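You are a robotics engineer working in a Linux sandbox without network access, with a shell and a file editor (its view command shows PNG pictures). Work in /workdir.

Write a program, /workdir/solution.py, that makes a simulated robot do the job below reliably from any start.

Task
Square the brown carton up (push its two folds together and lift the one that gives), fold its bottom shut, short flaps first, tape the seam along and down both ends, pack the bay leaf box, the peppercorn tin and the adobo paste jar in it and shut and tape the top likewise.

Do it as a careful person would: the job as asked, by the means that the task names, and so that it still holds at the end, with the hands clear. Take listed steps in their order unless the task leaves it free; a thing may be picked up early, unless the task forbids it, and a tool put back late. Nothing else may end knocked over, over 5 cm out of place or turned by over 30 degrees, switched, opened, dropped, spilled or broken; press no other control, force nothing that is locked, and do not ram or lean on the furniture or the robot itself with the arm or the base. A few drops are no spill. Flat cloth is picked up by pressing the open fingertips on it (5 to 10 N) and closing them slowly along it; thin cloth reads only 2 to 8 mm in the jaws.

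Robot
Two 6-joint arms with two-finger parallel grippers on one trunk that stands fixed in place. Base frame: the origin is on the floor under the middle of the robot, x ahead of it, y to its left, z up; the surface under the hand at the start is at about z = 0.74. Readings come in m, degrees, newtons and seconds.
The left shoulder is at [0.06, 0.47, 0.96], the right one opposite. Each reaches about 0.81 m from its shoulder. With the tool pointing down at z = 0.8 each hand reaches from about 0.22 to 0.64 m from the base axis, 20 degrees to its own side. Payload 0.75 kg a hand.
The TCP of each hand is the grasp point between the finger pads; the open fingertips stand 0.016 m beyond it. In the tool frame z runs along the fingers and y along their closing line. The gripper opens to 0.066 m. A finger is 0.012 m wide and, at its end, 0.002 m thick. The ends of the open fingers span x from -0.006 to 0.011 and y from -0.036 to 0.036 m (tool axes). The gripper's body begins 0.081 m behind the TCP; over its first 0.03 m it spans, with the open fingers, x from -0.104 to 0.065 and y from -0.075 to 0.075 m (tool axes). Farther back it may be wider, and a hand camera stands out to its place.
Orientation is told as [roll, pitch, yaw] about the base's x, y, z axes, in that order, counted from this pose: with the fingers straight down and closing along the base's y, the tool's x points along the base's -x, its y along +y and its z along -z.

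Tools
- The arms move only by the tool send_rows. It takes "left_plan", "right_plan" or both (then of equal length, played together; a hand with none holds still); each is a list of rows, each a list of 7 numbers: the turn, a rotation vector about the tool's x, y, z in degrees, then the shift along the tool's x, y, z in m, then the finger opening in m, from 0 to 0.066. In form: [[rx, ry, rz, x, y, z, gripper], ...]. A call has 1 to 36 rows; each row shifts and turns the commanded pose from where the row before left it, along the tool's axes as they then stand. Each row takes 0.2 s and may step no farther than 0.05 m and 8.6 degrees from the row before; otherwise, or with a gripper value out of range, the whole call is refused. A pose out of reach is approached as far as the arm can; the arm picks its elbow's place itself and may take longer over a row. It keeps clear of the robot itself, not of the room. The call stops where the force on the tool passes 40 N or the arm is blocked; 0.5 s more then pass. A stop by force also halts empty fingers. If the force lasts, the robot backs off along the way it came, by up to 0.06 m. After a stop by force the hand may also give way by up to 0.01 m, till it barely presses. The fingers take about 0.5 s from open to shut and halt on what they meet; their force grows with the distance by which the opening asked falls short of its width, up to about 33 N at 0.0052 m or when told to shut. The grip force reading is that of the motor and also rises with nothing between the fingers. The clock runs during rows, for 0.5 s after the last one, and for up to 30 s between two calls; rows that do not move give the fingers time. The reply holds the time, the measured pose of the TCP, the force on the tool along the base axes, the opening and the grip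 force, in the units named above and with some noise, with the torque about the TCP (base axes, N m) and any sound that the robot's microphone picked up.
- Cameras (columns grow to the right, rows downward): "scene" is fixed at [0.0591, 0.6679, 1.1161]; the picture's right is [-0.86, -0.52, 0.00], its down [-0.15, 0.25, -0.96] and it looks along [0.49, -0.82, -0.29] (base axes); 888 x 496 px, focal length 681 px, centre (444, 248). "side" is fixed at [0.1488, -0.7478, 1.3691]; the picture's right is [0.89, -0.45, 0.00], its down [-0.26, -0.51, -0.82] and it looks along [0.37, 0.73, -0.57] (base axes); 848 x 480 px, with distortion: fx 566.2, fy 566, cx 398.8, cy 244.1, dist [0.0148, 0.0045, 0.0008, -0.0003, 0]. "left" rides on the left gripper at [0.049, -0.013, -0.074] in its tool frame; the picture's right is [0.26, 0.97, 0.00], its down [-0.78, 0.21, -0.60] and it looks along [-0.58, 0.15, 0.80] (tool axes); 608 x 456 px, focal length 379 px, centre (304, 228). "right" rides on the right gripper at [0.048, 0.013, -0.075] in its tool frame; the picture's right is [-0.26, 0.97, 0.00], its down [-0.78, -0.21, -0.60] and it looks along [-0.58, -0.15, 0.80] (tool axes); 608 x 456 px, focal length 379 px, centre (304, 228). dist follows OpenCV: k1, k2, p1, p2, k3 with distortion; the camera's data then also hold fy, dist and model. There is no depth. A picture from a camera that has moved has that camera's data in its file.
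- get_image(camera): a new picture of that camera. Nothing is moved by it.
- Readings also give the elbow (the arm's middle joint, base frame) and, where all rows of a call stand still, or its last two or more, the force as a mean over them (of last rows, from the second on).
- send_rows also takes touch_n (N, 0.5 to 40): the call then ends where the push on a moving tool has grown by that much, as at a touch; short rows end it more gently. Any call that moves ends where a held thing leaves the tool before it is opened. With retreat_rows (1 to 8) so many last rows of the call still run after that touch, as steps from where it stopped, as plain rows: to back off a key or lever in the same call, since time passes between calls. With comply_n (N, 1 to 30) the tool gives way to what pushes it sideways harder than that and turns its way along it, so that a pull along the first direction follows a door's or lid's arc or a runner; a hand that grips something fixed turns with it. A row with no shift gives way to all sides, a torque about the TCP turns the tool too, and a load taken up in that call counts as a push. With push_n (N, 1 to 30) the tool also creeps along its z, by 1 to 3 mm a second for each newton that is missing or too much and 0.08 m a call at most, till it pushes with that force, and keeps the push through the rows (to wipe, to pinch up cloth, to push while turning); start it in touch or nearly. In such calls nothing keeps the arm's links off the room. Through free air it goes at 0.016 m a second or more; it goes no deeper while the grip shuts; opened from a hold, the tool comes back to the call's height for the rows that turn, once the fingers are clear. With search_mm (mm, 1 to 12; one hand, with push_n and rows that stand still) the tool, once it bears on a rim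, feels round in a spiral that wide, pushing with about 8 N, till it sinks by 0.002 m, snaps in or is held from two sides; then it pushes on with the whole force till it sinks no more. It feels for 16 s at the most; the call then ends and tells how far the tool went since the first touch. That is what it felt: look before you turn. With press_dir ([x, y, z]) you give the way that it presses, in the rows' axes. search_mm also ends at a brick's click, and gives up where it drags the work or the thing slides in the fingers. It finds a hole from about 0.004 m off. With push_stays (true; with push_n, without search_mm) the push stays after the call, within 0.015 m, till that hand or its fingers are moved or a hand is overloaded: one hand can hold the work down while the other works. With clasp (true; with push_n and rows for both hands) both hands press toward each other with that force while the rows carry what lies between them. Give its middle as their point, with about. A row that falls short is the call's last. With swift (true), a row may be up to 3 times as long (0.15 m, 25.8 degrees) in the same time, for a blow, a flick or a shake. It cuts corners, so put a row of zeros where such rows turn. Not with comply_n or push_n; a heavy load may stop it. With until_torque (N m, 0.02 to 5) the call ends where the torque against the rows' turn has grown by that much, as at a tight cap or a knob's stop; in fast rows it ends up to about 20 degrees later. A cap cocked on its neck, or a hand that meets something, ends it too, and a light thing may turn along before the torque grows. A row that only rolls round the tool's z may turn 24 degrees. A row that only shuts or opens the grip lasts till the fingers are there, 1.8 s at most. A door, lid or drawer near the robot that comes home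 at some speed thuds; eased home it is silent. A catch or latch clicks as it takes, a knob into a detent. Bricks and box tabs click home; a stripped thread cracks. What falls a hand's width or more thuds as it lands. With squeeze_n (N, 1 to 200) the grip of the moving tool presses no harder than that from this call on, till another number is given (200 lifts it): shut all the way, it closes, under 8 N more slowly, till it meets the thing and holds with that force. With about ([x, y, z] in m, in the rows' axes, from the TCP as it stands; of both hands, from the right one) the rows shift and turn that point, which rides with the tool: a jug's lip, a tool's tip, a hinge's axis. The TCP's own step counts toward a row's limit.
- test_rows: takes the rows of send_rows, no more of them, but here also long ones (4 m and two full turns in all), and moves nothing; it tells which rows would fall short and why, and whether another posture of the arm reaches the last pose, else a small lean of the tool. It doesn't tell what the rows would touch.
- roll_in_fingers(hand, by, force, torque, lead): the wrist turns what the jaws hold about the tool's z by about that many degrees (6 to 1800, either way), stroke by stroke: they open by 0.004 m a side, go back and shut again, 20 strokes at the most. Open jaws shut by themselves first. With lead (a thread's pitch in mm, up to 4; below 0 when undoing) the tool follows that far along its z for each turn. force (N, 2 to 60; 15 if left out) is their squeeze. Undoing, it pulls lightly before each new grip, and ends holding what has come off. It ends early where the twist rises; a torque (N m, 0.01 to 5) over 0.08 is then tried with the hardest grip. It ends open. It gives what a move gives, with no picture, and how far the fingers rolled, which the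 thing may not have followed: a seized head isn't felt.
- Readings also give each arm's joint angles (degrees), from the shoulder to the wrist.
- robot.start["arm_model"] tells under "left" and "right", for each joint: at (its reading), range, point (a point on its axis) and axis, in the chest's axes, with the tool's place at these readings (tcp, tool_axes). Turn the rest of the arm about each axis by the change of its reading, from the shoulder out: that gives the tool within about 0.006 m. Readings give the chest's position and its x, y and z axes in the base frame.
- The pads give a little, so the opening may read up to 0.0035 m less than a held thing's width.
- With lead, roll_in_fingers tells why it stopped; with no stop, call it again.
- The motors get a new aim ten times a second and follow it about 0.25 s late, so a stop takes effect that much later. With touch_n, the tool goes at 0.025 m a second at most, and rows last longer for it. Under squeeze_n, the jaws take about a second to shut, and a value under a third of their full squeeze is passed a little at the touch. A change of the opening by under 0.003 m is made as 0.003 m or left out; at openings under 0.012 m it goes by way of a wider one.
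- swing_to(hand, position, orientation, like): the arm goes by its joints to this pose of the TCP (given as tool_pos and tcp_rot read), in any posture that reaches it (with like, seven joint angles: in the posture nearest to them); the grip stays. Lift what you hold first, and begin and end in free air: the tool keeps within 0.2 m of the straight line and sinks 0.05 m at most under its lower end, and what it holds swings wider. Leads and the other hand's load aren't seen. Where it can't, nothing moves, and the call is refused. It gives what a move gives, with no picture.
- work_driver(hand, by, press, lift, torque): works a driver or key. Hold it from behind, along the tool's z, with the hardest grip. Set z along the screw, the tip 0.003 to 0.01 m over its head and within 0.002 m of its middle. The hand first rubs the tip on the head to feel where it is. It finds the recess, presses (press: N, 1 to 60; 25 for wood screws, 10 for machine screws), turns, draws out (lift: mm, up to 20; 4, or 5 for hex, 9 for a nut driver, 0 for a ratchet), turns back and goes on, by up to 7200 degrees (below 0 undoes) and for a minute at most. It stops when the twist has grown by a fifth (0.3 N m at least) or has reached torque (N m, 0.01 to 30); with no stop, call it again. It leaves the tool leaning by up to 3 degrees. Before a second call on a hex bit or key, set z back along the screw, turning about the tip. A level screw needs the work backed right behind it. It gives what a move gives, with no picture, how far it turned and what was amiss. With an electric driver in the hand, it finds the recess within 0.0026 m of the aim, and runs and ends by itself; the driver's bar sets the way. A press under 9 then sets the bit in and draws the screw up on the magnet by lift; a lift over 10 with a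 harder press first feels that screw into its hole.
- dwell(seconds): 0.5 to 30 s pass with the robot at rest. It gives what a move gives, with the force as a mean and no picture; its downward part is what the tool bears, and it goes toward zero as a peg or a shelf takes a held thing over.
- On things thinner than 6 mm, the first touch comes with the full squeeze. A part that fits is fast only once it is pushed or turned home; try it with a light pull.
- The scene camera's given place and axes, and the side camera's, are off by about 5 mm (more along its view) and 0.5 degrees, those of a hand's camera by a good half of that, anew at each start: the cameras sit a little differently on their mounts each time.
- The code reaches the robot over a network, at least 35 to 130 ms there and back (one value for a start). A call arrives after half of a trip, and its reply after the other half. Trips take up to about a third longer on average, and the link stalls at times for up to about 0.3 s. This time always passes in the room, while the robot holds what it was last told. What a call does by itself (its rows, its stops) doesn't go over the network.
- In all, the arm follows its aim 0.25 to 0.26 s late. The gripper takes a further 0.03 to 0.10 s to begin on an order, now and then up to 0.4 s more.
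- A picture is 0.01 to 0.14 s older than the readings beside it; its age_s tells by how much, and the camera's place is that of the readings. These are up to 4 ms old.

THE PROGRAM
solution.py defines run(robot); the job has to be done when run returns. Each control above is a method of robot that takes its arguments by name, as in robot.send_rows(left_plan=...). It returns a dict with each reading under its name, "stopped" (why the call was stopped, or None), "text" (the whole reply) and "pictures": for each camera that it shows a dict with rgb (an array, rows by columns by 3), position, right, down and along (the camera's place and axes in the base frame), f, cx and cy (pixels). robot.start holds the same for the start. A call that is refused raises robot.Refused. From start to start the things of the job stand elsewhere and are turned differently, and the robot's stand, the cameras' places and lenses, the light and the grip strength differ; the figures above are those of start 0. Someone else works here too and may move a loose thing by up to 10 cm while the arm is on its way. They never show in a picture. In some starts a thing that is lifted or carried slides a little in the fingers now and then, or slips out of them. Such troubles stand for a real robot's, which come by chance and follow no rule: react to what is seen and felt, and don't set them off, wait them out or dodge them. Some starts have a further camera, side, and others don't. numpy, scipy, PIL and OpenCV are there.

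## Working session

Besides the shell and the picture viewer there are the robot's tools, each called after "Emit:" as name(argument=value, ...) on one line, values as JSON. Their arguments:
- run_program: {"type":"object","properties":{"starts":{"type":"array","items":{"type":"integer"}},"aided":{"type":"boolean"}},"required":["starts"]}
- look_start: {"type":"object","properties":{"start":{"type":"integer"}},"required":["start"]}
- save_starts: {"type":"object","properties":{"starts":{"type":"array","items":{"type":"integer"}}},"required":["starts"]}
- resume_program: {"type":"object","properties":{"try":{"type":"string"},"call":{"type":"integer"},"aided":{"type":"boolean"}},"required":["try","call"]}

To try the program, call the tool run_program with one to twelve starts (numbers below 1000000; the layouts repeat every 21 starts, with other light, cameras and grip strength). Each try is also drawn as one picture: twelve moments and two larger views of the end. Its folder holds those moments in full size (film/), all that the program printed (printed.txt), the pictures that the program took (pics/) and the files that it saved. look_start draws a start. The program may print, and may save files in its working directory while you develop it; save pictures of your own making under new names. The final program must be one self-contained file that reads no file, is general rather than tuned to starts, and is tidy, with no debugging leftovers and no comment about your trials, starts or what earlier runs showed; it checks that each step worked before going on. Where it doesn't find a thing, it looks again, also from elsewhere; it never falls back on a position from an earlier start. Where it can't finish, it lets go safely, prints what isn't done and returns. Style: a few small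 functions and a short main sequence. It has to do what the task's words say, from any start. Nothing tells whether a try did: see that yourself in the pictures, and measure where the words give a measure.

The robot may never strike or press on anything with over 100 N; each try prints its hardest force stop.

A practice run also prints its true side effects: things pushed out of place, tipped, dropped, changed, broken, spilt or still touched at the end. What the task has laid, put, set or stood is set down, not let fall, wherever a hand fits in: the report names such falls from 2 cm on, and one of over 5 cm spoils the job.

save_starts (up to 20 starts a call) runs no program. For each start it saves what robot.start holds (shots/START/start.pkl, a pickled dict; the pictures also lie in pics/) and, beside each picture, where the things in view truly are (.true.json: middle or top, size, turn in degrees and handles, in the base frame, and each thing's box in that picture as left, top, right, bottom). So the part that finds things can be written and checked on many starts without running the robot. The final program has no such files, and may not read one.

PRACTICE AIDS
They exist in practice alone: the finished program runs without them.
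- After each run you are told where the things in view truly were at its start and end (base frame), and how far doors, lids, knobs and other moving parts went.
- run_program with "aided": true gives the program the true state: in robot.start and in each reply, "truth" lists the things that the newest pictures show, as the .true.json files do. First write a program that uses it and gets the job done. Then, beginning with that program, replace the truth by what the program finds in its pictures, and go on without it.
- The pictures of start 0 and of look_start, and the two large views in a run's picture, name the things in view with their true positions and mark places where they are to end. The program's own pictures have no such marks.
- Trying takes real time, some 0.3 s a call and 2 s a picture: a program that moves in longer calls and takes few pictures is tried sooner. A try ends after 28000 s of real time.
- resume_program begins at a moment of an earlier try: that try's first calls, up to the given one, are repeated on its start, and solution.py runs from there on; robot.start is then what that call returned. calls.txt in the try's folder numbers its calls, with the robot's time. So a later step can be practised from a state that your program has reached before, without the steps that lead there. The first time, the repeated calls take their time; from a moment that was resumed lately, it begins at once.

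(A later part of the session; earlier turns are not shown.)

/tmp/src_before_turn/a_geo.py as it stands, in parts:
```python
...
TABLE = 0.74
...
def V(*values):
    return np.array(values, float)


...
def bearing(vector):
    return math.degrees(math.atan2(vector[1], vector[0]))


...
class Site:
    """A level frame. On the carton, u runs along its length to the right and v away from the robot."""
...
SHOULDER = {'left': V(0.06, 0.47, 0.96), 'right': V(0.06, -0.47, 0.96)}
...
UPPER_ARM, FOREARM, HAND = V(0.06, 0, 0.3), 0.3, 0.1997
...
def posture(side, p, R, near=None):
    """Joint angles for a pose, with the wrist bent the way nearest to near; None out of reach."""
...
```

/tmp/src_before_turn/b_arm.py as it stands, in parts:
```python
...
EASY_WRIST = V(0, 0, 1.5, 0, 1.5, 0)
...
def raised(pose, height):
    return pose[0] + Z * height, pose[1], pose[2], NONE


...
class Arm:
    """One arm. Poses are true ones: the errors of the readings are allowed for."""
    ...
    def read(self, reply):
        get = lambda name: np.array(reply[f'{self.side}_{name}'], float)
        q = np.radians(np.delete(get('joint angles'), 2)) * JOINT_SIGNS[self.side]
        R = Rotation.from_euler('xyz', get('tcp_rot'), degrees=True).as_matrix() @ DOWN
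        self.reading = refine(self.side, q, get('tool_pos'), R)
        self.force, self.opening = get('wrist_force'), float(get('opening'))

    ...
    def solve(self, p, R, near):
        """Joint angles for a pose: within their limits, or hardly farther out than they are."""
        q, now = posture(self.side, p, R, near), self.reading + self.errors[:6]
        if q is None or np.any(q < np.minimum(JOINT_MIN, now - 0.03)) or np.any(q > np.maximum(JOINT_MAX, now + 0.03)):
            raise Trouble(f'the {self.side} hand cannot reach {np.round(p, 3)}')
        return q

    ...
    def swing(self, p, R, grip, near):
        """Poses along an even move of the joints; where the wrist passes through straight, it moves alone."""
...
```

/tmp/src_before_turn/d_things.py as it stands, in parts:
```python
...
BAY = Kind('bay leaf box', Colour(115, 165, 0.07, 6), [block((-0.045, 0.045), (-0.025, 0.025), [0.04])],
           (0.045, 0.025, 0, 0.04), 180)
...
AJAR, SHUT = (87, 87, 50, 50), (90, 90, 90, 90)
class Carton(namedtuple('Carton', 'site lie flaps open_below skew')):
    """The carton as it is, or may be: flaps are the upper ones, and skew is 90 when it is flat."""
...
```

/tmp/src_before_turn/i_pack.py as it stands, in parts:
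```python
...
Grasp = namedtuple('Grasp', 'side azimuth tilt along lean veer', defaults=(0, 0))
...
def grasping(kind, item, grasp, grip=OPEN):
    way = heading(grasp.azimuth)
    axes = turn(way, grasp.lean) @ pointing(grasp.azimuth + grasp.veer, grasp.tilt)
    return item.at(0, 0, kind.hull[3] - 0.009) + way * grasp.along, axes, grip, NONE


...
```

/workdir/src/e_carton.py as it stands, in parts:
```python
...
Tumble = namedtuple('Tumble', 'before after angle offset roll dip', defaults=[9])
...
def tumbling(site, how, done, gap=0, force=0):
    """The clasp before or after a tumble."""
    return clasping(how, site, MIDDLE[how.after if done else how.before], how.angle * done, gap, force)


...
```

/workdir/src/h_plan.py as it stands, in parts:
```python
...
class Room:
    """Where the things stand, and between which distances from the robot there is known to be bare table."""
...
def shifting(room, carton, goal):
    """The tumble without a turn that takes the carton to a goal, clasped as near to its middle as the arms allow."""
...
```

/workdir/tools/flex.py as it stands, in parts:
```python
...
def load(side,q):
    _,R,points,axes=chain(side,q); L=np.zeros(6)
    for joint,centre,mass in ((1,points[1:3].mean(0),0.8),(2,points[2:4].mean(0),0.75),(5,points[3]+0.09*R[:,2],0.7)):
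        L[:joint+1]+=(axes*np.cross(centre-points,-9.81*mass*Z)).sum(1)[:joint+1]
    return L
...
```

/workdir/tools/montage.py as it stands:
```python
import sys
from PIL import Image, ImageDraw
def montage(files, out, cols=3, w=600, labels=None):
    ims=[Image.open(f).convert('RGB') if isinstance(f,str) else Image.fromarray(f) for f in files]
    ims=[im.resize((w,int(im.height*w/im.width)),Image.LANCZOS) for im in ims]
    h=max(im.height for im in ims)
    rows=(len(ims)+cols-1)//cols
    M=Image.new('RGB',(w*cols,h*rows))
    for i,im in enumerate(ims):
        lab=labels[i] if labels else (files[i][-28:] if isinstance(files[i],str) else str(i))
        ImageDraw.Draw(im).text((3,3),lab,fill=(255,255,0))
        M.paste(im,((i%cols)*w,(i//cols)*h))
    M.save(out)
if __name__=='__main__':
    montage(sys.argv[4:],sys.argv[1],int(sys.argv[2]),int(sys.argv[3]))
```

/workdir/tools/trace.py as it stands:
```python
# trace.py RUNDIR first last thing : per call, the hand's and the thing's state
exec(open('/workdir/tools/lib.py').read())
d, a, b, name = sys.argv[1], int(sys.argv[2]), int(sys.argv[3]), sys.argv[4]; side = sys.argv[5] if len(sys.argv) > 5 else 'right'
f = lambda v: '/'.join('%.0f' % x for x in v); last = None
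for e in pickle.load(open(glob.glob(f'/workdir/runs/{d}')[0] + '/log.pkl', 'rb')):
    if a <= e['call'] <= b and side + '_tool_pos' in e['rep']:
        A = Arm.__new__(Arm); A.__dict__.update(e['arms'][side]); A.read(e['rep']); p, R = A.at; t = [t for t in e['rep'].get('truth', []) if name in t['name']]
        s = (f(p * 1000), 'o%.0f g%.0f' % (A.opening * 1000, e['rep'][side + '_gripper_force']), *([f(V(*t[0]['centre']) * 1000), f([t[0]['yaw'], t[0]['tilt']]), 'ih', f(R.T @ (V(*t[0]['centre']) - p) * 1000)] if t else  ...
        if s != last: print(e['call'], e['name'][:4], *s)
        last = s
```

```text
truly, at the end (base frame, m): brown carton middle [0.485, -0.19, 0.792], turned -100.0 degrees; bay leaf box middle [0.374, -0.225, 0.765], turned 171.0 degrees; brown carton inside top [0.41, -0.177, 0.748], turned -100.0 degrees; peppercorn tin middle [0.368, -0.131, 0.768], turned 54.0 degrees; adobo paste jar middle [0.451, -0.151, 0.767], turned -88.0 degrees; brown carton left top flap middle [0.422, -0.105, 0.839], turned to 90.0 degrees (shut 90.0, open 0.0); red tape gun middle [0.507, -0.492, 0.769], turned 0.0 degrees; brown carton right top flap middle [0.396, -0.25, 0.839], turned to 90.0 degrees (shut 90.0, open 0.0); brown carton back top flap middle [0.371, -0.172, 0.843], turned to 90.3 degrees (shut 90.0, open 0.0); brown carton right wall middle [0.39, -0.288, 0.792], turned to 89.4 degrees (shut 90.0, open 0.0); brown carton front top flap middle [0.448, -0.184, 0.843], turned to 90.3 degrees (shut 90.0, open 0.0); brown carton left wall middle [0.428, -0.068, 0.792], turned to 89.4 degrees (shut 90.0, open 0.0); brown carton back wall middle [0.334, -0.165, 0.792], turned to 90.6 degrees (shut 90.0, open 0.0); brown carton left bottom flap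 middle [0.422, -0.105, 0.745], turned to 89.7 degrees (shut 90.0, open 0.0); brown carton back bottom flap middle [0.371, -0.172, 0.742], turned to 90.0 degrees (shut 90.0, open 0.0); brown carton front bottom flap middle [0.448, -0.184, 0.742], turned to 90.0 degrees (shut 90.0, open 0.0)
truly, parts that move: brown carton left bottom flap turns from 90 (shut) to 0 (open) degrees: 0 at the start, 0 to 120.5 on the way, 89.7 at the end; brown carton front bottom flap turns from 90 (shut) to 0 (open) degrees: 0 at the start, 0 to 90.3 on the way, 90 at the end; brown carton back bottom flap turns from 90 (shut) to 0 (open) degrees: 0 at the start, -0.2 to 90.3 on the way, 90 at the end; brown carton left wall turns from 90 (shut) to 0 (open) degrees: 2 at the start, 2 to 135 on the way, 89.4 at the end; brown carton back wall turns from 90 (shut) to 0 (open) degrees: 178 at the start, 45 to 178 on the way, 90.6 at the end; brown carton left top flap turns from 90 (shut) to 0 (open) degrees: 0 at the start, 0 to 115.3 on the way, 90 at the end; brown carton back top flap turns from 90 (shut) to 0 (open) degrees: 0 at the start, -0.4 to 90.3 on the way, 90.3 at the end; brown carton front top flap turns from 90 (shut) to 0 (open) degrees: 0 at the start, -3 to 90.3 on the way, 90.3 at the end
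The carton is packed, and taped below and above.

start 486: the program ran to its end; ended at 1438 s after 775 calls; force stops 0; side effects: none; picture: runs/088_start486/film.png
truly, at the start (base frame, m): brown carton middle [0.424, -0.28, 0.742], turned -86.0 degrees; bay leaf box middle [0.567, 0.053, 0.762], turned -121.0 degrees; brown carton inside top [0.38, -0.282, 0.818], turned -86.0 degrees; peppercorn tin middle [0.501, 0.099, 0.764], turned -125.0 degrees; adobo paste jar middle [0.435, 0.144, 0.764], turned -125.0 degrees; brown carton left bottom flap middle [0.337, -0.25, 0.748], turned to 0.0 degrees (shut 90.0, open 0.0); brown carton left wall middle [0.422, -0.244, 0.748], turned to 2.0 degrees (shut 90.0, open 0.0); brown carton front bottom flap middle [0.336, -0.285, 0.742], turned to 0.0 degrees (shut 90.0, open 0.0); brown carton left top flap middle [0.507, -0.239, 0.748], turned to 0.0 degrees (shut 90.0, open 0.0); brown carton front top flap middle [0.513, -0.274, 0.742], turned to 0.0 degrees (shut 90.0, open 0.0); pink tray middle [0.501, 0.099, 0.747], turned -125.0 degrees; brown carton back bottom flap middle [0.345, -0.435, 0.751], turned to 0.0 degrees (shut 90.0, open 0.0); brown carton back wall middle [0.434, -0.429, 0.751], turned to 178.0 degrees (shut 90.0, open 0.0); brown carton right bottom flap middle [0.351, -0.469, 0.744], turned to -0.0 degrees (shut 90.0, open 0.0); brown carton right wall middle [0.436, -0.464, 0.744], turned to 2.0 degrees (shut 90.0, open 0.0); brown carton back top flap middle [0.522, -0.424, 0.751], turned to 0.0 degrees (shut 90.0, open 0.0)
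truly, at the end (base frame, m): brown carton middle [0.48, -0.189, 0.792], turned -99.0 degrees; bay leaf box middle [0.368, -0.222, 0.765], turned 172.0 degrees; brown carton inside top [0.404, -0.177, 0.748], turned -99.0 degrees; peppercorn tin middle [0.362, -0.131, 0.768], turned 38.0 degrees; adobo paste jar middle [0.451, -0.144, 0.768], turned -140.0 degrees; red tape gun middle [0.423, -0.648, 0.769], turned -10.0 degrees; brown carton left top flap middle [0.416, -0.104, 0.839], turned to 90.0 degrees (shut 90.0, open 0.0); brown carton back top flap middle [0.366, -0.171, 0.843], turned to 90.3 degrees (shut 90.0, open 0.0); brown carton front top flap middle [0.442, -0.183, 0.843], turned to 90.3 degrees (shut 90.0, open 0.0); brown carton left wall middle [0.421, -0.067, 0.792], turned to 89.6 degrees (shut 90.0, open 0.0); brown carton back wall middle [0.328, -0.165, 0.792], turned to 90.4 degrees (shut 90.0, open 0.0); brown carton right top flap middle [0.392, -0.25, 0.839], turned to 90.0 degrees (shut 90.0, open 0.0); brown carton left bottom flap middle [0.416, -0.104, 0.745], turned to 89.7 degrees (shut 90.0, open 0.0); brown carton back bottom flap middle [0.366, -0.171, 0.742], turned to 90.0 degrees (shut 90.0, open 0.0); brown carton right wall middle [0.386, -0.288, 0.792], turned to 89.6 degrees (shut 90.0, open 0.0); brown carton front bottom flap middle [0.442, -0.183, 0.742], turned to 90.0 degrees (shut 90.0, open 0.0)
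truly, parts that move: brown carton left bottom flap turns from 90 (shut) to 0 (open) degrees: 0 at the start, 0 to 125.3 on the way, 89.7 at the end; brown carton left wall turns from 90 (shut) to 0 (open) degrees: 2 at the start, 2 to 135 on the way, 89.6 at the end; brown carton front bottom flap turns from 90 (shut) to 0 (open) degrees: 0 at the start, 0 to 90.7 on the way, 90 at the end; brown carton left top flap turns from 90 (shut) to 0 (open) degrees: 0 at the start, 0 to 114.6 on the way, 90 at the end; brown carton front top flap turns from 90 (shut) to 0 (open) degrees: 0 at the start, -2.3 to 90.3 on the way, 90.3 at the end; brown carton back bottom flap turns from 90 (shut) to 0 (open) degrees: 0 at the start, -0.1 to 90.3 on the way, 90 at the end; brown carton back wall turns from 90 (shut) to 0 (open) degrees: 178 at the start, 45 to 178 on the way, 90.4 at the end; brown carton right bottom flap turns from 90 (shut) to 0 (open) degrees: -0 at the start, -0 to 116.1 on the way, 89.7 at the end
The carton is packed, and taped below and above.

start 487: the program ran to its end; ended at 1549 s after 814 calls; force stops 0; side effects: none; picture: runs/088_start487/film.png
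truly, at the start (base frame, m): brown carton middle [0.532, -0.163, 0.742], turned -94.0 degrees; bay leaf box middle [0.541, 0.068, 0.762], turned -149.0 degrees; brown carton inside top [0.487, -0.16, 0.818], turned -94.0 degrees; peppercorn tin middle [0.505, 0.14, 0.764], turned -153.0 degrees; adobo paste jar middle [0.468, 0.211, 0.764], turned -153.0 degrees; brown carton front bottom flap middle [0.443, -0.157, 0.742], turned to 0.0 degrees (shut 90.0, open 0.0); brown carton left bottom flap middle [0.449, -0.123, 0.748], turned to 0.0 degrees (shut 90.0, open 0.0); brown carton back bottom flap middle [0.433, -0.307, 0.751], turned to 0.0 degrees (shut 90.0, open 0.0); brown carton left wall middle [0.534, -0.128, 0.748], turned to 2.0 degrees (shut 90.0, open 0.0); brown carton right bottom flap middle [0.435, -0.342, 0.744], turned to -0.0 degrees (shut 90.0, open 0.0); brown carton back wall middle [0.522, -0.313, 0.751], turned to 178.0 degrees (shut 90.0, open 0.0); pink tray middle [0.505, 0.14, 0.747], turned -153.0 degrees; brown carton right wall middle [0.52, -0.348, 0.744], turned to 2.0 degrees (shut 90.0, open 0.0); brown carton left top flap middle [0.619, -0.134, 0.748], turned to 0.0 degrees (shut 90.0, open 0.0); brown carton front top flap middle [0.62, -0.169, 0.742], turned to 0.0 degrees (shut 90.0, open 0.0); brown carton back top flap middle [0.611, -0.319, 0.751], turned to 0.0 degrees (shut 90.0, open 0.0)
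truly, at the end (base frame, m): brown carton middle [0.486, -0.187, 0.792], turned -100.0 degrees; bay leaf box middle [0.374, -0.214, 0.765], turned -10.0 degrees; brown carton inside top [0.41, -0.174, 0.748], turned -100.0 degrees; adobo paste jar middle [0.457, -0.14, 0.768], turned 164.0 degrees; brown carton left top flap middle [0.423, -0.102, 0.839], turned to 90.0 degrees (shut 90.0, open 0.0); red tape gun middle [0.531, -0.549, 0.769], turned 1.0 degrees; brown carton back top flap middle [0.372, -0.168, 0.843], turned to 90.3 degrees (shut 90.0, open 0.0); brown carton front top flap middle [0.448, -0.18, 0.843], turned to 90.3 degrees (shut 90.0, open 0.0); brown carton left wall middle [0.43, -0.064, 0.792], turned to 89.6 degrees (shut 90.0, open 0.0); brown carton right top flap middle [0.397, -0.247, 0.839], turned to 90.0 degrees (shut 90.0, open 0.0); brown carton back wall middle [0.334, -0.161, 0.792], turned to 90.4 degrees (shut 90.0, open 0.0); brown carton right wall middle [0.39, -0.284, 0.792], turned to 89.6 degrees (shut 90.0, open 0.0); brown carton left bottom flap middle [0.423, -0.102, 0.745], turned to 89.7 degrees (shut 90.0, open 0.0); brown carton back bottom flap middle [0.372, -0.168, 0.742], turned to 90.0 degrees (shut 90.0, open 0.0); brown carton right bottom flap middle [0.397, -0.247, 0.745], turned to 89.7 degrees (shut 90.0, open 0.0); brown carton front bottom flap middle [0.448, -0.18, 0.742], turned to 90.0 degrees (shut 90.0, open 0.0)
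truly, parts that move: brown carton front bottom flap turns from 90 (shut) to 0 (open) degrees: 0 at the start, -0.4 to 90.3 on the way, 90 at the end; brown carton left bottom flap turns from 90 (shut) to 0 (open) degrees: 0 at the start, 0 to 119.6 on the way, 89.7 at the end; brown carton back bottom flap turns from 90 (shut) to 0 (open) degrees: 0 at the start, -0.3 to 90.3 on the way, 90 at the end; brown carton left wall turns from 90 (shut) to 0 (open) degrees: 2 at the start, 2 to 135 on the way, 89.6 at the end; brown carton right bottom flap turns from 90 (shut) to 0 (open) degrees: -0 at the start, -0 to 119 on the way, 89.7 at the end; brown carton back wall turns from 90 (shut) to 0 (open) degrees: 178 at the start, 45 to 178 on the way, 90.4 at the end; brown carton right wall turns from 90 (shut) to 0 (open) degrees: 2 at the start, 2 to 135 on the way, 89.6 at the end; brown carton left top flap turns from 90 (shut) to 0 (open) degrees: 0 at the start, 0 to 113 on the way, 90 at the end
The carton is packed, and taped below and above.

start 492: the program ran to its end; ended at 1539 s after 837 calls; force stops 0; side effects: none; picture: runs/088_start492/film.png
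truly, at the start (base frame, m): brown carton middle [0.45, -0.248, 0.742], turned -82.0 degrees; bay leaf box middle [0.448, 0.02, 0.762], turned 112.0 degrees; brown carton inside top [0.406, -0.254, 0.818], turned -82.0 degrees; peppercorn tin middle [0.524, 0.044, 0.764], turned 108.0 degrees; adobo paste jar middle [0.6, 0.068, 0.764], turned 108.0 degrees; pink tray middle [0.524, 0.044, 0.747], turned 108.0 degrees; brown carton left bottom flap middle [0.362, -0.224, 0.748], turned to 0.0 degrees (shut 90.0, open 0.0); brown carton front bottom flap middle [0.362, -0.259, 0.742], turned to 0.0 degrees (shut 90.0, open 0.0); brown carton left wall middle [0.446, -0.213, 0.748], turned to 2.0 degrees (shut 90.0, open 0.0); brown carton back bottom flap middle [0.382, -0.408, 0.751], turned to 0.0 degrees (shut 90.0, open 0.0); brown carton left top flap middle [0.53, -0.202, 0.748], turned to 0.0 degrees (shut 90.0, open 0.0); brown carton back wall middle [0.47, -0.396, 0.751], turned to 178.0 degrees (shut 90.0, open 0.0); brown carton front top flap middle [0.538, -0.236, 0.742], turned to 0.0 degrees (shut 90.0, open 0.0); brown carton right bottom flap middle [0.39, -0.442, 0.744], turned to -0.0 degrees (shut 90.0, open 0.0); brown carton right wall middle [0.475, -0.431, 0.744], turned to 2.0 degrees (shut 90.0, open 0.0); brown carton back top flap middle [0.558, -0.385, 0.751], turned to 0.0 degrees (shut 90.0, open 0.0)
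truly, at the end (base frame, m): brown carton middle [0.478, -0.22, 0.792], turned -101.0 degrees; bay leaf box middle [0.365, -0.251, 0.765], turned -11.0 degrees; brown carton inside top [0.403, -0.205, 0.748], turned -101.0 degrees; peppercorn tin middle [0.361, -0.169, 0.767], turned -115.0 degrees; adobo paste jar middle [0.452, -0.171, 0.768], turned 65.0 degrees; red tape gun middle [0.458, -0.591, 0.769], turned 6.0 degrees; brown carton left top flap middle [0.417, -0.133, 0.839], turned to 90.0 degrees (shut 90.0, open 0.0); brown carton back top flap middle [0.365, -0.198, 0.843], turned to 90.3 degrees (shut 90.0, open 0.0); brown carton left wall middle [0.425, -0.096, 0.792], turned to 89.6 degrees (shut 90.0, open 0.0); brown carton right top flap middle [0.388, -0.278, 0.839], turned to 90.0 degrees (shut 90.0, open 0.0); brown carton front top flap middle [0.441, -0.212, 0.843], turned to 90.3 degrees (shut 90.0, open 0.0); brown carton right wall middle [0.381, -0.315, 0.792], turned to 89.6 degrees (shut 90.0, open 0.0); brown carton back wall middle [0.327, -0.191, 0.792], turned to 90.4 degrees (shut 90.0, open 0.0); brown carton left bottom flap middle [0.417, -0.133, 0.745], turned to 89.7 degrees (shut 90.0, open 0.0); brown carton right bottom flap middle [0.388, -0.278, 0.745], turned to 89.7 degrees (shut 90.0, open 0.0); brown carton back bottom flap middle [0.365, -0.198, 0.742], turned to 90.0 degrees (shut 90.0, open 0.0)
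truly, parts that move: brown carton left bottom flap turns from 90 (shut) to 0 (open) degrees: 0 at the start, 0 to 121.2 on the way, 89.7 at the end; brown carton front bottom flap turns from 90 (shut) to 0 (open) degrees: 0 at the start, 0 to 90.3 on the way, 90 at the end; brown carton left wall turns from 90 (shut) to 0 (open) degrees: 2 at the start, 2 to 135 on the way, 89.6 at the end; brown carton back bottom flap turns from 90 (shut) to 0 (open) degrees: 0 at the start, 0 to 90.3 on the way, 90 at the end; brown carton left top flap turns from 90 (shut) to 0 (open) degrees: 0 at the start, 0 to 113.4 on the way, 90 at the end; brown carton back wall turns from 90 (shut) to 0 (open) degrees: 178 at the start, 45 to 178 on the way, 90.4 at the end; brown carton front top flap turns from 90 (shut) to 0 (open) degrees: 0 at the start, -2.2 to 90.3 on the way, 90.3 at the end; brown carton right bottom flap turns from 90 (shut) to 0 (open) degrees: -0 at the start, -0 to 114.8 on the way, 89.7 at the end
The carton is packed, and taped below and above.
```

```bash
cd /workdir && ./lq 088 'TROUBLE|FAILED|MOVED (leaf|pink|red)|tape gaps 0.0[1-9]' 170 10; tail -qn1 runs/088_*/printed.txt | sort | uniq -c
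```

```text
== 477
TROUBLE the bay leaf box has moved @ ['<lambda>', 'pack', 'pack_one', 'close_on', 'hover_over']
    MOVED pink tray [0.515, 0.086, 0.747] [0.481, 0.075, 0.747] 178.0 166.0 0 calls 385 386
== 478
    MOVED leaflet [0.622, -0.263, 0.873] [0.629, -0.264, 0.873] -80.0 -81.0 0 calls 514 528
== 479
    MOVED leaflet [0.652, -0.249, 0.873] [0.667, -0.251, 0.873] -88.0 -85.0 0 calls 88 89
    MOVED leaflet [0.669, -0.251, 0.873] [0.675, -0.25, 0.873] -84.0 -84.0 0 calls 92 93
TROUBLE the carton has slipped from between the hands @ ['turn_round', 'carry', 'tumble', 'check_clasp']
== 480
TROUBLE the peppercorn tin has moved @ ['<lambda>', 'pack', 'pack_one', 'close_on', 'hover_over']
== 481
TROUBLE the bay leaf box has moved @ ['<lambda>', 'pack', 'pack_one', 'close_on', 'hover_over']
== 482
TROUBLE the bay leaf box has moved @ ['<lambda>', 'pack', 'pack_one', 'close_on', 'hover_over']
== 483
== 484
    MOVED pink tray [0.523, 0.117, 0.747] [0.525, 0.123, 0.747] -167.0 -167.0 0 calls 78 79
TROUBLE a flap did not stay folded @ ['tape_end', 'shut']
TROUBLE a flap did not stay folded @ ['tape_end', 'shut']
== 485
== 486
TROUBLE the bay leaf box has moved @ ['<lambda>', 'pack', 'pack_one', 'close_on', 'hover_over']
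== 487
TROUBLE stopped in row 10 (right hand): the held thing left the tool; the commanded pose is now the measured one @ ['tape_end', 'fetch_gun', 'take_gun', 'move']
TROUBLE stopped in row 5 (right hand): the held thing left the tool; the commanded pose is now the measured one @ ['<lambda>', 'tape_end', 'fetch_gun', 'take_gun', 'move'
== 492
TROUBLE the carton has slipped from between the hands @ ['turn_round', 'carry', 'tumble', 'check_clasp']
     12 The carton is packed, and taped below and above.
```

```bash
cd /workdir && for s in 479 492; do echo == $s; grep -n -B7 -A9 'TROUBLE the carton has slipped' runs/088_start$s/log.txt | cut -c1-190; done
```

```text
== 479
346-      contrast [58 57 57 56 56 57 52 52]
347-    tape gaps 0.0 0.0
348-CHECKPOINT t_tape1 657 t=1152
349-    site [ 0.41 -0.18] -98 cost 0.0 {} present 1.9
350-[664] clasp 228 t=1164 l:e-0/-0/1 F-2/13/4 o0 r:e-0/-0/-1 F-8/-10/6 o54 w 89.6 b 90/90/90/90 t 90/90/90/90 368/-168/792 77/90
351-[665] clasp 228 t=1165 l:e-2/0/-4 F10/4/-8 o0 r:e-1/0/-2 F3/-9/-12 o54 w 89.6 b 90/90/90/90 t 90/90/90/90 366/-169/796 77/90
352-[666] clasp 185 t=1167 l:e-41/-28/2 F11/-10/-8 o0 r:e-8/10/-1 F6/-1/-8 o54 w 89.5 b 90/90/90/90 t 90/90/90/90 349/-166/792 84/90
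353:TROUBLE the carton has slipped from between the hands @ ['turn_round', 'carry', 'tumble', 'check_clasp']
354-      saw carton [ 0.418 -0.176] -96.2 err [-7 -1] -0.0   w 89.5 | upr/-98/0.0/90/90/90/90 0.75 61.1k | upr/-103/0.0/90/90/90/90 0.75 61.1k
355-    site [ 0.41 -0.18] -98 cost 0.0 {} present 0.1
356-    site [ 0.41 -0.18] -98 cost 0.0 {} 
357-    site [ 0.399 -0.18 ] -130 cost 0.1 {} 
358-[677] clasp t=1190 l:e3/1/0 F-1/10/1 o0 r:e4/-2/1 F2/-7/-5 o0 w 89.5 b 90/90/90/90 t 90/90/90/90 349/-167/792 84/90
359-[678] turned t=1194 l:e2/2/0 F-5/14/6 o0 r:e2/-4/-0 F2/-7/-10 o0 w 89.5 b 90/90/90/90 t 90/90/90/90 344/-130/792 50/90
360-      saw carton [ 0.395 -0.181] -129.9 err [-8 -1] 0.2   w 89.5 | upr/-130/0.0/90/90/90/90 0.83 63.3k | upr/-96/0.0/90/90/90/90 0.83 63.3k
361-    site [ 0.399 -0.18 ] -220 cost 0.1 {} 
362-[689] clasp t=1215 l:e-1/-1/-2 F-12/16/4 o0 r:e4/-2/-0 F17/-4/-6 o0 w 89.5 b 90/90/90/90 t 90/90/90/90 345/-133/792 50/90
== 492
371-    tape gaps 0.0 0.0
372-CHECKPOINT t_tape1 713 t=1300
373-    site [ 0.406 -0.21 ] -98 cost 0.3 {} present 2.3
374-[718] clasp 228 t=1312 l:e3/-0/1 F-4/15/3 o0 r:e1/-1/-0 F3/-12/-8 o54 w 89.6 b 90/90/90/90 t 90/90/90/90 355/-188/792 79/90
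375-[719] clasp 228 t=1313 l:e2/-0/-3 F14/-2/-11 o0 r:e0/-1/-2 F5/-10/-11 o54 w 89.6 b 90/90/90/90 t 90/90/90/90 354/-188/797 79/90
376-[720] clasp 228 t=1315 l:e2/-0/-6 F13/-2/-11 o0 r:e0/-0/-4 F5/-10/-11 o54 w 89.6 b 90/90/90/90 t 90/90/90/90 354/-188/812 79/90
377-[721] clasp 188 t=1319 l:e-29/-22/6 F12/-12/-8 o0 r:e-7/16/-0 F6/-0/-9 o54 w 89.6 b 90/90/90/90 t 90/90/90/90 351/-176/792 80/90
378:TROUBLE the carton has slipped from between the hands @ ['turn_round', 'carry', 'tumble', 'check_clasp']
379-      saw carton [ 0.427 -0.19 ] -98.8 err [ 0 -2] 1.0   w 89.6 | upr/-98/0.0/90/90/90/90 0.76 58.1k | upr/-100/0.0/90/90/90/90 0.76 58.1k
380-    site [ 0.406 -0.21 ] -98 cost 0.3 {} present 7.5
381-[732] clasp 229 t=1343 l:e3/-0/2 F4/8/0 o0 r:e1/-1/1 F1/-10/-7 o54 w 89.6 b 90/90/90/90 t 90/90/90/90 352/-177/792 80/90
382-[733] clasp 228 t=1344 l:e0/-0/-2 F16/-4/-12 o0 r:e1/-1/-3 F6/-10/-11 o54 w 89.6 b 90/90/90/90 t 90/90/90/90 350/-177/797 81/90
383-[734] clasp 228 t=1346 l:e-1/0/-5 F15/-3/-12 o0 r:e0/-0/-3 F7/-10/-11 o54 w 89.6 b 90/90/90/90 t 90/90/90/90 349/-177/813 81/90
384-[735] clasp 228 t=1350 l:e0/0/-4 F15/-3/-12 o0 r:e1/-0/-1 F6/-9/-9 o54 w 89.6 b 90/90/90/90 t 90/90/90/90 340/-199/793 82/77
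385-[736] down t=1352 l:e1/-1/2 F-8/18/6 o0 r:e2/-2/2 F-7/-7/10 o54 w 89.6 b 90/90/90/90 t 90/90/90/90 330/-200/792 82/90
386-[739] free t=1356 l:e2/-1/0 F8/-7/-6 o0 r:e1/-1/0 F-1/2/-7 o54 w 89.6 b 90/90/90/90 t 90/90/90/90 331/-200/792 82/90
387-      saw carton [ 0.408 -0.212] -97.2 err [ 1 -2] 1.1   w 89.6 | upr/-98/0.0/90/90/90/90 0.74 59.3k | upr/-99/0.0/90/90/90/90 0.75 59.3k
```

```bash
cd /workdir && grep -n -B7 -A5 'MOVED pink' runs/088_start477/log.txt | cut -c1-190; sed -n '1,/CHECKPOINT plan/p' runs/088_start477/log.txt | grep -E ' site |front' | cut -c1-120; grep -B12 -A1 'a flap did not' runs/088_start484/log.txt | cut -c1-220
```

```text
192-      saw bay leaf box [0.511 0.005] -178.2 err [ 0 -1] -0.2  share 0.63 views 1 h 0.04 px 21640
193-      saw bay leaf box [0.485 0.005] -179.1 err [-26  -1] -1.1  share 0.20 views 1 h 0.04 px 30559
194-      miss [ 1.  0. -1.]
195-[382] gripped t=722 l:e1/-0/1 F-7/12/3 o49 r:e-1/-3/-2 F3/-1/1 o66 w 89.5 b 90/90/90/90 t 0/-0/1/1 335/-218/792 85/90 | 512/5/762 -177/0 in hand -13/0/23 
196-[384] lifted t=724 l:e-0/2/-1 F2/-3/-6 o49 r:e-1/-3/-1 F4/-0/1 o66 w 89.5 b 90/90/90/90 t 0/-0/1/1 335/-218/792 85/90 | 511/7/840 -177/1 in hand -13/-0/24 
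197-      kept bay leaf box 18676 0.01
198-    MOVED adobo paste jar [0.518, 0.166, 0.764] [0.501, 0.153, 0.764] 178.0 166.0 0 calls 385 386
199:    MOVED pink tray [0.515, 0.086, 0.747] [0.481, 0.075, 0.747] 178.0 166.0 0 calls 385 386
200-[391] put t=736 l:e1/-2/4 F-6/6/5 o49 r:e-1/-3/-1 F2/-0/1 o66 w 89.5 b 90/90/90/90 t 0/-0/1/1 335/-218/792 85/90 | 337/64/767 55/6 in hand -12/4/18 
201-[392] let go t=738 l:e1/-1/3 F0/-1/-6 o66 r:e-1/-2/-1 F2/-0/0 o66 w 89.5 b 90/90/90/90 t 0/-0/1/1 335/-218/792 85/90 | 337/63/758 56/0 in hand 43/6/86 
202-    route bay leaf box 0.0 Grasp(side='right', azimuth=55.0, tilt=27, along=0.02, lean=0, veer=0) None
203-      saw bay leaf box [0.335 0.06 ] -124.6 err [-2 -3] -0.6  share 0.86 views 2 h 0.04 px 8087
204-      saw bay leaf box [0.333 0.06 ] -124.7 err [-4 -3] -0.7  share 0.76 views 1 h 0.04 px 17793
    front 0.290 back 0.622 (0.622)
    site [ 0.396 -0.18 ] -87 cost 2.2 {} present 212.2
    site [ 0.406 -0.185] -98 cost 0.0 {} 
    site [ 0.429 -0.184] -98 cost 0.1 {} 
    site [ 0.406 -0.185] -98 cost 0.0 {} 
    site [ 0.398 -0.187] -97 cost 0.1 {} 
    site [ 0.41  -0.225] -95 cost 1.2 {} 
    site [ 0.49 -0.66] 4 cost 0.0 {} 
    site [ 0.545 -0.645] 4 cost 0.0 {} 
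[135] wedge t=285 l:e1/-0/-3 F-1/5/1 o0 r:e2/-0/3 F6/3/19 o55 w 88.0 b 98/93/0/2 t 1/-0/1/3 333/-172/866 -98/90
[137] follow 7 k1.25 lag3 t=288 l:e-1/-1/-0 F-8/14/2 o0 r:e3/-0/3 F10/2/19 o55 w 87.9 b 98/93/10/2 t 1/-0/1/3 334/-172/867 -98/90
[138] follow 14 k1.34 lag-5 t=289 l:e7/3/-3 F-11/13/4 o0 r:e2/-0/3 F8/-0/17 o55 w 87.9 b 98/93/24/2 t 1/-0/1/2 333/-171/867 -98/90
[139] follow 21 k1.26 lag-8 t=290 l:e9/2/-5 F-10/9/4 o0 r:e2/-0/2 F9/-0/18 o55 w 87.9 b 98/93/34/2 t 1/-0/1/2 333/-171/866 -98/90
[140] follow 28 k1.15 lag-8 t=291 l:e8/2/-6 F-9/12/5 o0 r:e2/-0/2 F12/1/18 o55 w 87.9 b 98/93/42/2 t 1/-0/1/2 333/-171/866 -98/90
[141] follow 36 k1.04 lag-8 t=292 l:e7/2/-6 F-8/14/6 o0 r:e2/-0/2 F4/-2/17 o55 w 87.9 b 98/93/49/2 t 1/-0/1/2 333/-171/866 -98/90
[142] follow 45 k0.90 lag-6 t=293 l:e6/2/-5 F-8/16/5 o0 r:e2/-0/3 F-1/-3/14 o55 w 87.9 b 98/93/57/2 t 1/-0/1/2 333/-172/867 -98/90
[143] follow 54 k0.76 lag-2 t=294 l:e5/2/-1 F-7/13/5 o0 r:e2/-0/3 F5/2/17 o55 w 87.9 b 98/93/62/2 t 1/-0/1/2 333/-172/866 -98/90
[144] follow 63 k0.71 lag-3 t=295 l:e5/2/-1 F-7/17/5 o0 r:e2/-0/3 F2/-0/17 o55 w 87.9 b 98/93/71/2 t 1/-0/1/2 333/-172/866 -98/90
[145] follow 72 k0.63 lag1 t=296 l:e3/0/1 F-5/14/6 o0 r:e2/-0/3 F2/-0/16 o55 w 87.9 b 98/93/77/2 t 1/-0/1/2 333/-172/866 -98/90
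[148] out t=305 l:e3/1/1 F1/-2/-6 o0 r:e-2/0/1 F-11/-8/-7 o30 w 87.7 b 88/83/40/1 t 1/-0/1/1 332/-171/866 -98/90
      saw carton [ 0.409 -0.178] -97.2 err [1 6] 1.1   w 87.7 | inv/-98/3.1/87/87/38/4 0.81 66.8k | inv/-98/3.0/64/61/36/4 0.76 66.8k
TROUBLE a flap did not stay folded @ ['tape_end', 'shut']
      saw carton [ 0.409 -0.179] -97.2 err [1 5] 1.1   w 87.7 | inv/-97/3.4/65/58/37/4 0.80 66.6k
--
[594] wedge t=1099 l:e0/1/-3 F-1/2/2 o0 r:e-1/-1/2 F-6/-4/18 o54 w 89.1 b 90/90/90/90 t 93/96/0/1 349/-176/793 80/90
[596] follow 7 k1.25 lag2 t=1102 l:e-1/-1/-1 F-8/12/4 o0 r:e1/-2/1 F3/-1/17 o54 w 89.1 b 90/90/90/90 t 94/97/9/3 350/-176/797 80/92
[597] follow 14 k1.31 lag-3 t=1103 l:e3/1/-3 F-10/12/6 o0 r:e1/-2/1 F-1/-8/16 o54 w 89.1 b 90/90/90/90 t 94/97/20/4 350/-176/797 80/92
[598] follow 21 k1.27 lag-3 t=1104 l:e3/1/-4 F-12/10/7 o0 r:e1/-2/1 F-2/-7/16 o54 w 89.2 b 90/90/90/90 t 94/97/28/3 350/-176/797 80/92
[599] follow 28 k1.23 lag-4 t=1105 l:e4/1/-5 F-9/10/8 o0 r:e1/-2/1 F6/-4/18 o54 w 89.2 b 90/90/90/90 t 94/97/37/3 350/-176/796 80/91
[600] follow 36 k1.17 lag-4 t=1106 l:e3/1/-4 F-8/10/8 o0 r:e1/-2/1 F-3/-7/17 o54 w 89.2 b 90/90/90/90 t 94/97/46/3 350/-176/796 80/91
[601] follow 45 k1.09 lag-5 t=1107 l:e3/0/-5 F-7/14/8 o0 r:e1/-2/1 F-4/-7/18 o54 w 89.2 b 90/90/90/90 t 94/97/55/3 350/-176/795 80/91
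[602] follow 54 k0.98 lag-5 t=1108 l:e2/0/-5 F-7/14/9 o0 r:e0/-2/1 F-8/-8/17 o54 w 89.2 b 90/90/90/90 t 94/97/65/3 350/-176/795 80/91
[603] follow 63 k0.85 lag-3 t=1109 l:e2/0/-3 F-4/13/8 o0 r:e1/-1/1 F-3/-4/16 o54 w 89.1 b 90/90/90/90 t 93/97/72/2 350/-176/795 80/91
[604] follow 72 k0.77 lag-1 t=1110 l:e-1/-3/-2 F-5/12/9 o0 r:e-0/-1/1 F-2/-3/17 o54 w 89.1 b 90/90/90/90 t 93/96/77/1 350/-175/792 80/90
[607] out t=1119 l:e1/2/-2 F1/-3/-5 o0 r:e-1/1/0 F3/2/-5 o30 w 89.2 b 90/90/90/90 t 87/85/41/1 350/-175/792 80/90
      saw carton [ 0.427 -0.181] -98.8 err [1 6] 1.0   w 89.2 | upr/-99/0.0/87/87/37/4 0.78 61.7k | upr/-99/0.0/67/65/37/4 0.77 61.7k
TROUBLE a flap did not stay folded @ ['tape_end', 'shut']
      saw carton [ 0.427 -0.181] -98.5 err [1 6] 1.3   w 89.2 | upr/-99/0.0/66/66/9/4 0.56 58.6k
```

```bash
cd /workdir && cat > /tmp/st.py <<'EOF'
exec(open('/workdir/tools/lib.py').read())
room=Room(0.29,0.65)
for a,b in (((0.44,-0.185,-103),(0.41,-0.18,-98)),((0.43,-0.202,-101),(0.406,-0.21,-98)),((0.427,-0.19,-98.8),(0.406,-0.21,-98)),((0.487,-0.195,-98),(0.43,-0.18,-98)),((0.46,-0.21,-98),(0.43,-0.18,-98))):
    c=Carton(Site(V(*a[:2],TABLE),a[2]),'upright',SHUT,False,0); g=Site(V(*b[:2],TABLE),b[2])
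    how=shifting(room,c,g); print(a,how.offset[1],how.dip)
    for dip in (9,17,25):
        row=[]
        for v in (0,-.02,-.04):
            h=Tumble('upright','upright',0,V(0,v,.034),-14,dip); p,R=tumbling(c.site,h,False)[0][:2]; q=posture('left',p,R)
            row.append('--' if q is None else 'v%3.0f j2 %2.0f s%3.0f'%(v*1000,np.degrees(q[1]),1000*np.linalg.norm(p-R[:,2]*HAND-SHOULDER['left'])))
        print('   ',dip,' | '.join(row))
EOF
python3 /tmp/st.py; grep -c "clasp 2" runs/088_*/log.txt | head -0; sed -n '186,191p' runs/088_start477/log.txt | cut -c1-200; sed -n '383,388p' runs/088_start477/calls.txt; python3 tools/trace.py runs/088_start477 382 388 'pink tray' left 2>&1 | cut -c1-200
```

```text
(0.44, -0.185, -103) -0.010000000000000002 17
    9 v  0 j2 70 s575 | v-20 j2 66 s557 | v-40 j2 62 s539
    17 v  0 j2 67 s573 | v-20 j2 62 s555 | v-40 j2 59 s537
    25 v  0 j2 65 s575 | v-20 j2 60 s557 | v-40 j2 56 s539
(0.43, -0.202, -101) -0.02 9
    9 v  0 j2 68 s567 | v-20 j2 64 s550 | v-40 j2 61 s533
    17 v  0 j2 65 s566 | v-20 j2 61 s549 | v-40 j2 58 s532
    25 v  0 j2 63 s569 | v-20 j2 59 s551 | v-40 j2 55 s534
(0.427, -0.19, -98.8) 0.0 9
    9 v  0 j2 64 s547 | v-20 j2 61 s530 | v-40 j2 58 s513
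    17 v  0 j2 60 s546 | v-20 j2 57 s529 | v-40 j2 54 s512
    25 v  0 j2 58 s548 | v-20 j2 55 s531 | v-40 j2 52 s515
(0.487, -0.195, -98) -0.03 17
    9 v  0 j2 76 s593 | v-20 j2 70 s575 | v-40 j2 66 s558
    17 v  0 j2 73 s592 | v-20 j2 67 s574 | v-40 j2 63 s557
    25 v  0 j2 71 s594 | v-20 j2 65 s577 | v-40 j2 61 s560
(0.46, -0.21, -98) -0.02 17
    9 v  0 j2 72 s580 | v-20 j2 67 s564 | v-40 j2 64 s547
    17 v  0 j2 69 s580 | v-20 j2 64 s563 | v-40 j2 61 s546
    25 v  0 j2 67 s583 | v-20 j2 62 s566 | v-40 j2 58 s549
      saw bay leaf box [0.511 0.005] -178.1 err [ 0 -1] -0.1  share 0.71 views 1 h 0.04 px 21906
      saw bay leaf box [0.487 0.005] -179.1 err [-24  -1] -1.1  share 0.24 views 1 h 0.04 px 31266
TROUBLE the bay leaf box has moved @ ['<lambda>', 'pack', 'pack_one', 'close_on', 'hover_over']
      saw carton [ 0.411 -0.228] -94.9 err [ 0 -4] -0.0   w 89.5 | upr/-95/-0.0/4/5/-0/4 0.88 78.5k
    route bay leaf box 4.6 Grasp(side='left', azimuth=2.3132788675843017, tilt=40, along=-0.025, lean=0, veer=0) (array([0.33 , 0.065]), Grasp(side='left', azimuth=-125, tilt=40, along=-0.025, lean=0,
      saw bay leaf box [0.509 0.007] -177.7 err [-2  1] 0.3  share 0.83 views 2 h 0.04 px 9124
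383 722.4 s get_image
384 724.5 s send_rows
385 724.6 s get_image
386 730.2 s send_rows
387 731.5 s send_rows
388 732.3 s send_rows
Traceback (most recent call last):
  File "/workdir/tools/trace.py", line 5, in <module>
    for e in pickle.load(open(glob.glob(f'/workdir/runs/{d}')[0] + '/log.pkl', 'rb')):
                              ~~~~~~~~~~~~~~~~~~~~~~~~~~~~~~~^^^
IndexError: list index out of range
```

```bash
cd /workdir && grep -n -A42 "^def looking" src/c_see.py; grep -n -B6 -A3 'MOVED pink' runs/082_start456/log.txt | cut -c1-190
```

```text
15:def looking(side, eye, spot, roll):
16-    """A pose that puts the camera at eye, or as near as the arm reaches, with spot in the free part of the picture."""
17-    place, axes = mount(side)
18-    for share, rolled in itertools.product(np.arange(0, 0.6, 0.06), (0, 40, -40, 80, -80)):
19-        point = eye + (SHOULDER[side] - eye) * V(share, share, 0)
20-        along = unit(spot - point)
21-        R = frame(along, np.cross(heading(roll + rolled), along)) @ rx(math.radians(-8)) @ axes.T
22-        p = point - R @ place
23-        if np.linalg.norm(p - R[:, 2] * HAND - SHOULDER[side]) < 0.572 and inverse(side, p, R) is not None:
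24-            break
25-    return p, R, OPEN
26-
27-
28-def finger_points(opening):
29-    """Points on the hull of each finger, in the tool's frame."""
30-    sections = [block((-0.002 - 0.02 * t, 0.007 + 0.026 * t), opening / 2 + V(0.003 * t, 0.002 + 0.022 * t), [z])
31-                for t, z in ((0, 0.016), (0.25, 0.003), (0.5, -0.01), (1, -0.036), (1, -0.06))]
32-    finger = np.vstack(sections)
33-    return finger, finger * V(1, -1, 1)
34-
35-
36-def disc(radius):
37-    return cv2.getStructuringElement(cv2.MORPH_ELLIPSE, (2 * radius + 1,) * 2)
38-
39-
40-def sample(image, pixels, outside=0):
41-    return map_coordinates(image, [pixels[..., 1], pixels[..., 0]], order=1, cval=outside)
42-
43-
44-class View:
45-    """A picture from a hand camera."""
46-
47-    def __init__(self, arm, picture):
48-        self.arm = arm
49-        self.focal, self.centre = picture['f'], V(picture['cx'], picture['cy']) - 0.5
50-        place, axes = mount(arm.side)
51-        R = np.column_stack([picture['right'], picture['down'], picture['along']]) @ axes.T
52-        self.q = refine(arm.side, arm.reading, picture['position'] - R @ place, R)
53-        self.rgb = cv2.GaussianBlur(picture['rgb'].astype(np.float32), (0, 0), 0.7)
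54-        self.hidden = np.ones(self.rgb.shape[:2], np.float32)
55-        self.hidden[3:-3, 3:-3] = 0
56-        for corners in finger_points(arm.opening):
57-            hull = cv2.convexHull(self.pixels(corners, (place, axes)).astype(np.int32))
192-      saw bay leaf box [0.509 0.011] -180.6 err [-3  0] -0.6  share 0.48 views 1 h 0.04 px 19395
193-      miss [ 0.  1. -0.]
194-[376] gripped t=698 l:e1/-2/1 F-3/4/3 o49 r:e-2/-3/-3 F4/-0/1 o66 w 89.4 b 90/90/90/90 t 1/-0/1/1 336/-218/792 86/90 | 513/7/762 -177/0 in hand -15/1/26 
195-[378] lifted t=700 l:e-1/-2/-0 F2/-2/-7 o49 r:e-2/-3/-3 F3/-1/1 o66 w 89.4 b 90/90/90/90 t 1/-0/1/1 336/-218/792 86/90 | 512/7/840 -177/1 in hand -16/1/27 
196-      kept bay leaf box 8590 0.01
197-    MOVED adobo paste jar [0.519, 0.169, 0.764] [0.499, 0.154, 0.764] 177.0 163.0 0 calls 379 380
198:    MOVED pink tray [0.515, 0.089, 0.747] [0.476, 0.077, 0.747] 177.0 163.0 0 calls 379 380
199-[383] put t=709 l:e-0/1/1 F-6/6/5 o49 r:e-2/-3/-3 F3/-1/0 o66 w 89.4 b 90/90/90/90 t 1/-0/1/1 336/-218/792 86/90 | 333/66/763 56/6 in hand -13/3/20 
200-[384] let go t=712 l:e1/1/0 F0/-0/-6 o66 r:e-2/-3/-3 F1/-0/0 o66 w 89.4 b 90/90/90/90 t 1/-0/1/1 336/-218/792 86/90 | 333/66/758 56/0 in hand 39/2/86 
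201-    route bay leaf box 0.0 Grasp(side='right', azimuth=55.0, tilt=27, along=0.02, lean=0, veer=0) None
```

```bash
cd /workdir && grep -n -A32 "^def send" src/*.py | cut -d- -f3- | cut -c1-150; python3 tools/trace.py 088_start477 382 388 'pink tray' left 2>&1 | cut -c1-200
```

```text
src/d_survey.py:9:def send(rig, arm, pose):
    rig.travel(*[pose if other is arm else None for other in rig.arms])


def park(rig, arm):
    send(rig, arm, (PARKED[arm.side], DOWN, OPEN))


def view_from(rig, arm, eye, spot, roll=0):
    send(rig, arm, looking(arm.side, V(*eye), spot, roll))
    return rig.look(arm)


def calibrate(rig):
    """Finds the flat carton, and from several views of it the errors of both arms. Returns its site and the views."""
    park(rig, rig.left)
    for y in (-0.24, -0.05, -0.42, -0.24):
        rough = spot_flat(view_from(rig, rig.right, (0.3, y, 1.17), V(0.42, y, TABLE), 90))
        if not rough:
            continue
        views = []
        for arm in (rig.right, rig.left):
            own = [view_from(rig, arm, eye, rough.at(0.07, 0), roll) for eye, roll in CALIBRATION_VIEWS[arm.side]]
            arm.grey = np.median([view.commonest((-0.12, -0.05), (0.2, 0.3)) for view in own], axis=0)
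            views += own
            park(rig, arm)
        sightings = [(view, found) for view in views if (found := locate_camera(view))]
        errors, flat, misfits = adjust(sightings, rough)
        say('    misfits', misfits.round(1), errors)
        if (misfits < 10).sum() >= 7:
            for arm in rig.arms:
                arm.errors = errors[arm.side]
            return flat, views
382 send 487/4/772 o49 g7 515/86/747 178/0 ih -7/81/39  
384 send 486/6/850 o49 g8 515/86/747 178/0 ih 40/78/101  
386 send 342/86/852 o49 g8 481/75/747 166/0 ih 121/121/34  
387 send 341/87/790 o49 g8 481/75/747 166/0 ih 81/122/-13  
388 send 348/82/793 o49 g8 481/75/747 166/0 ih 84/113/-8  
```

```bash
cd /workdir && cat > /tmp/st.py <<'EOF'
exec(open('/workdir/tools/lib.py').read())
L=pickle.load(open('/workdir/runs/088_start477/log.pkl','rb')); e=[e for e in L if e['call']==385][-1]
a=Arm.__new__(Arm); a.__dict__.update(e['arms']['left'])
item=Site(V(0.33,0.065,TABLE),55); g=Grasp('left',-125,40,-0.025)
pose=raised(grasping(BAY,item,g,0),0.08)
print(np.degrees(a.target).round(), np.degrees(a.solve(*pose[:2],EASY_WRIST)).round())
for p,R,*_ in a.swing(*pose[:3],EASY_WRIST)[::2]: print((p*1000).round(), 'tilt %.0f az %.0f'%(np.degrees(np.arccos(-R[2,2])),bearing(R[:,2])), np.degrees(posture('left',p,R)).round())
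EOF
python3 /tmp/st.py
```

```text
[-57.  52.  57.  40.  56. -78.] [-38.  32.  94. -47.  61. 113.]
[481.  13. 844.] tilt 37 az 3 [-57.  51.  58.  38.  57. -71.]
[471.  28. 831.] tilt 30 az 5 [-55.  49.  61.  31.  57. -55.]
[458.  42. 821.] tilt 23 az 5 [-54.  48.  64.  23.  58. -39.]
[444.  54. 813.] tilt 16 az 4 [-52.  46.  67.  16.  58. -23.]
[429.  64. 808.] tilt 10 az -3 [-50.  44.  71.   8.  59.  -7.]
[414.  72. 806.] tilt 5 az -37 [-49.  43.  74.   1.  59.   9.]
[399.  78. 806.] tilt 6 az -110 [-47.  41.  77.  -6.  59.  25.]
[385.  82. 809.] tilt 12 az -128 [-45.  40.  80. -14.  60.  41.]
[372.  85. 815.] tilt 18 az -132 [-44.  38.  83. -21.  60.  57.]
[361.  86. 823.] tilt 25 az -131 [-42.  36.  86. -29.  60.  73.]
[353.  86. 833.] tilt 31 az -129 [-40.  35.  89. -36.  61.  89.]
[346.  86. 845.] tilt 37 az -127 [-39.  33.  92. -43.  61. 105.]
```

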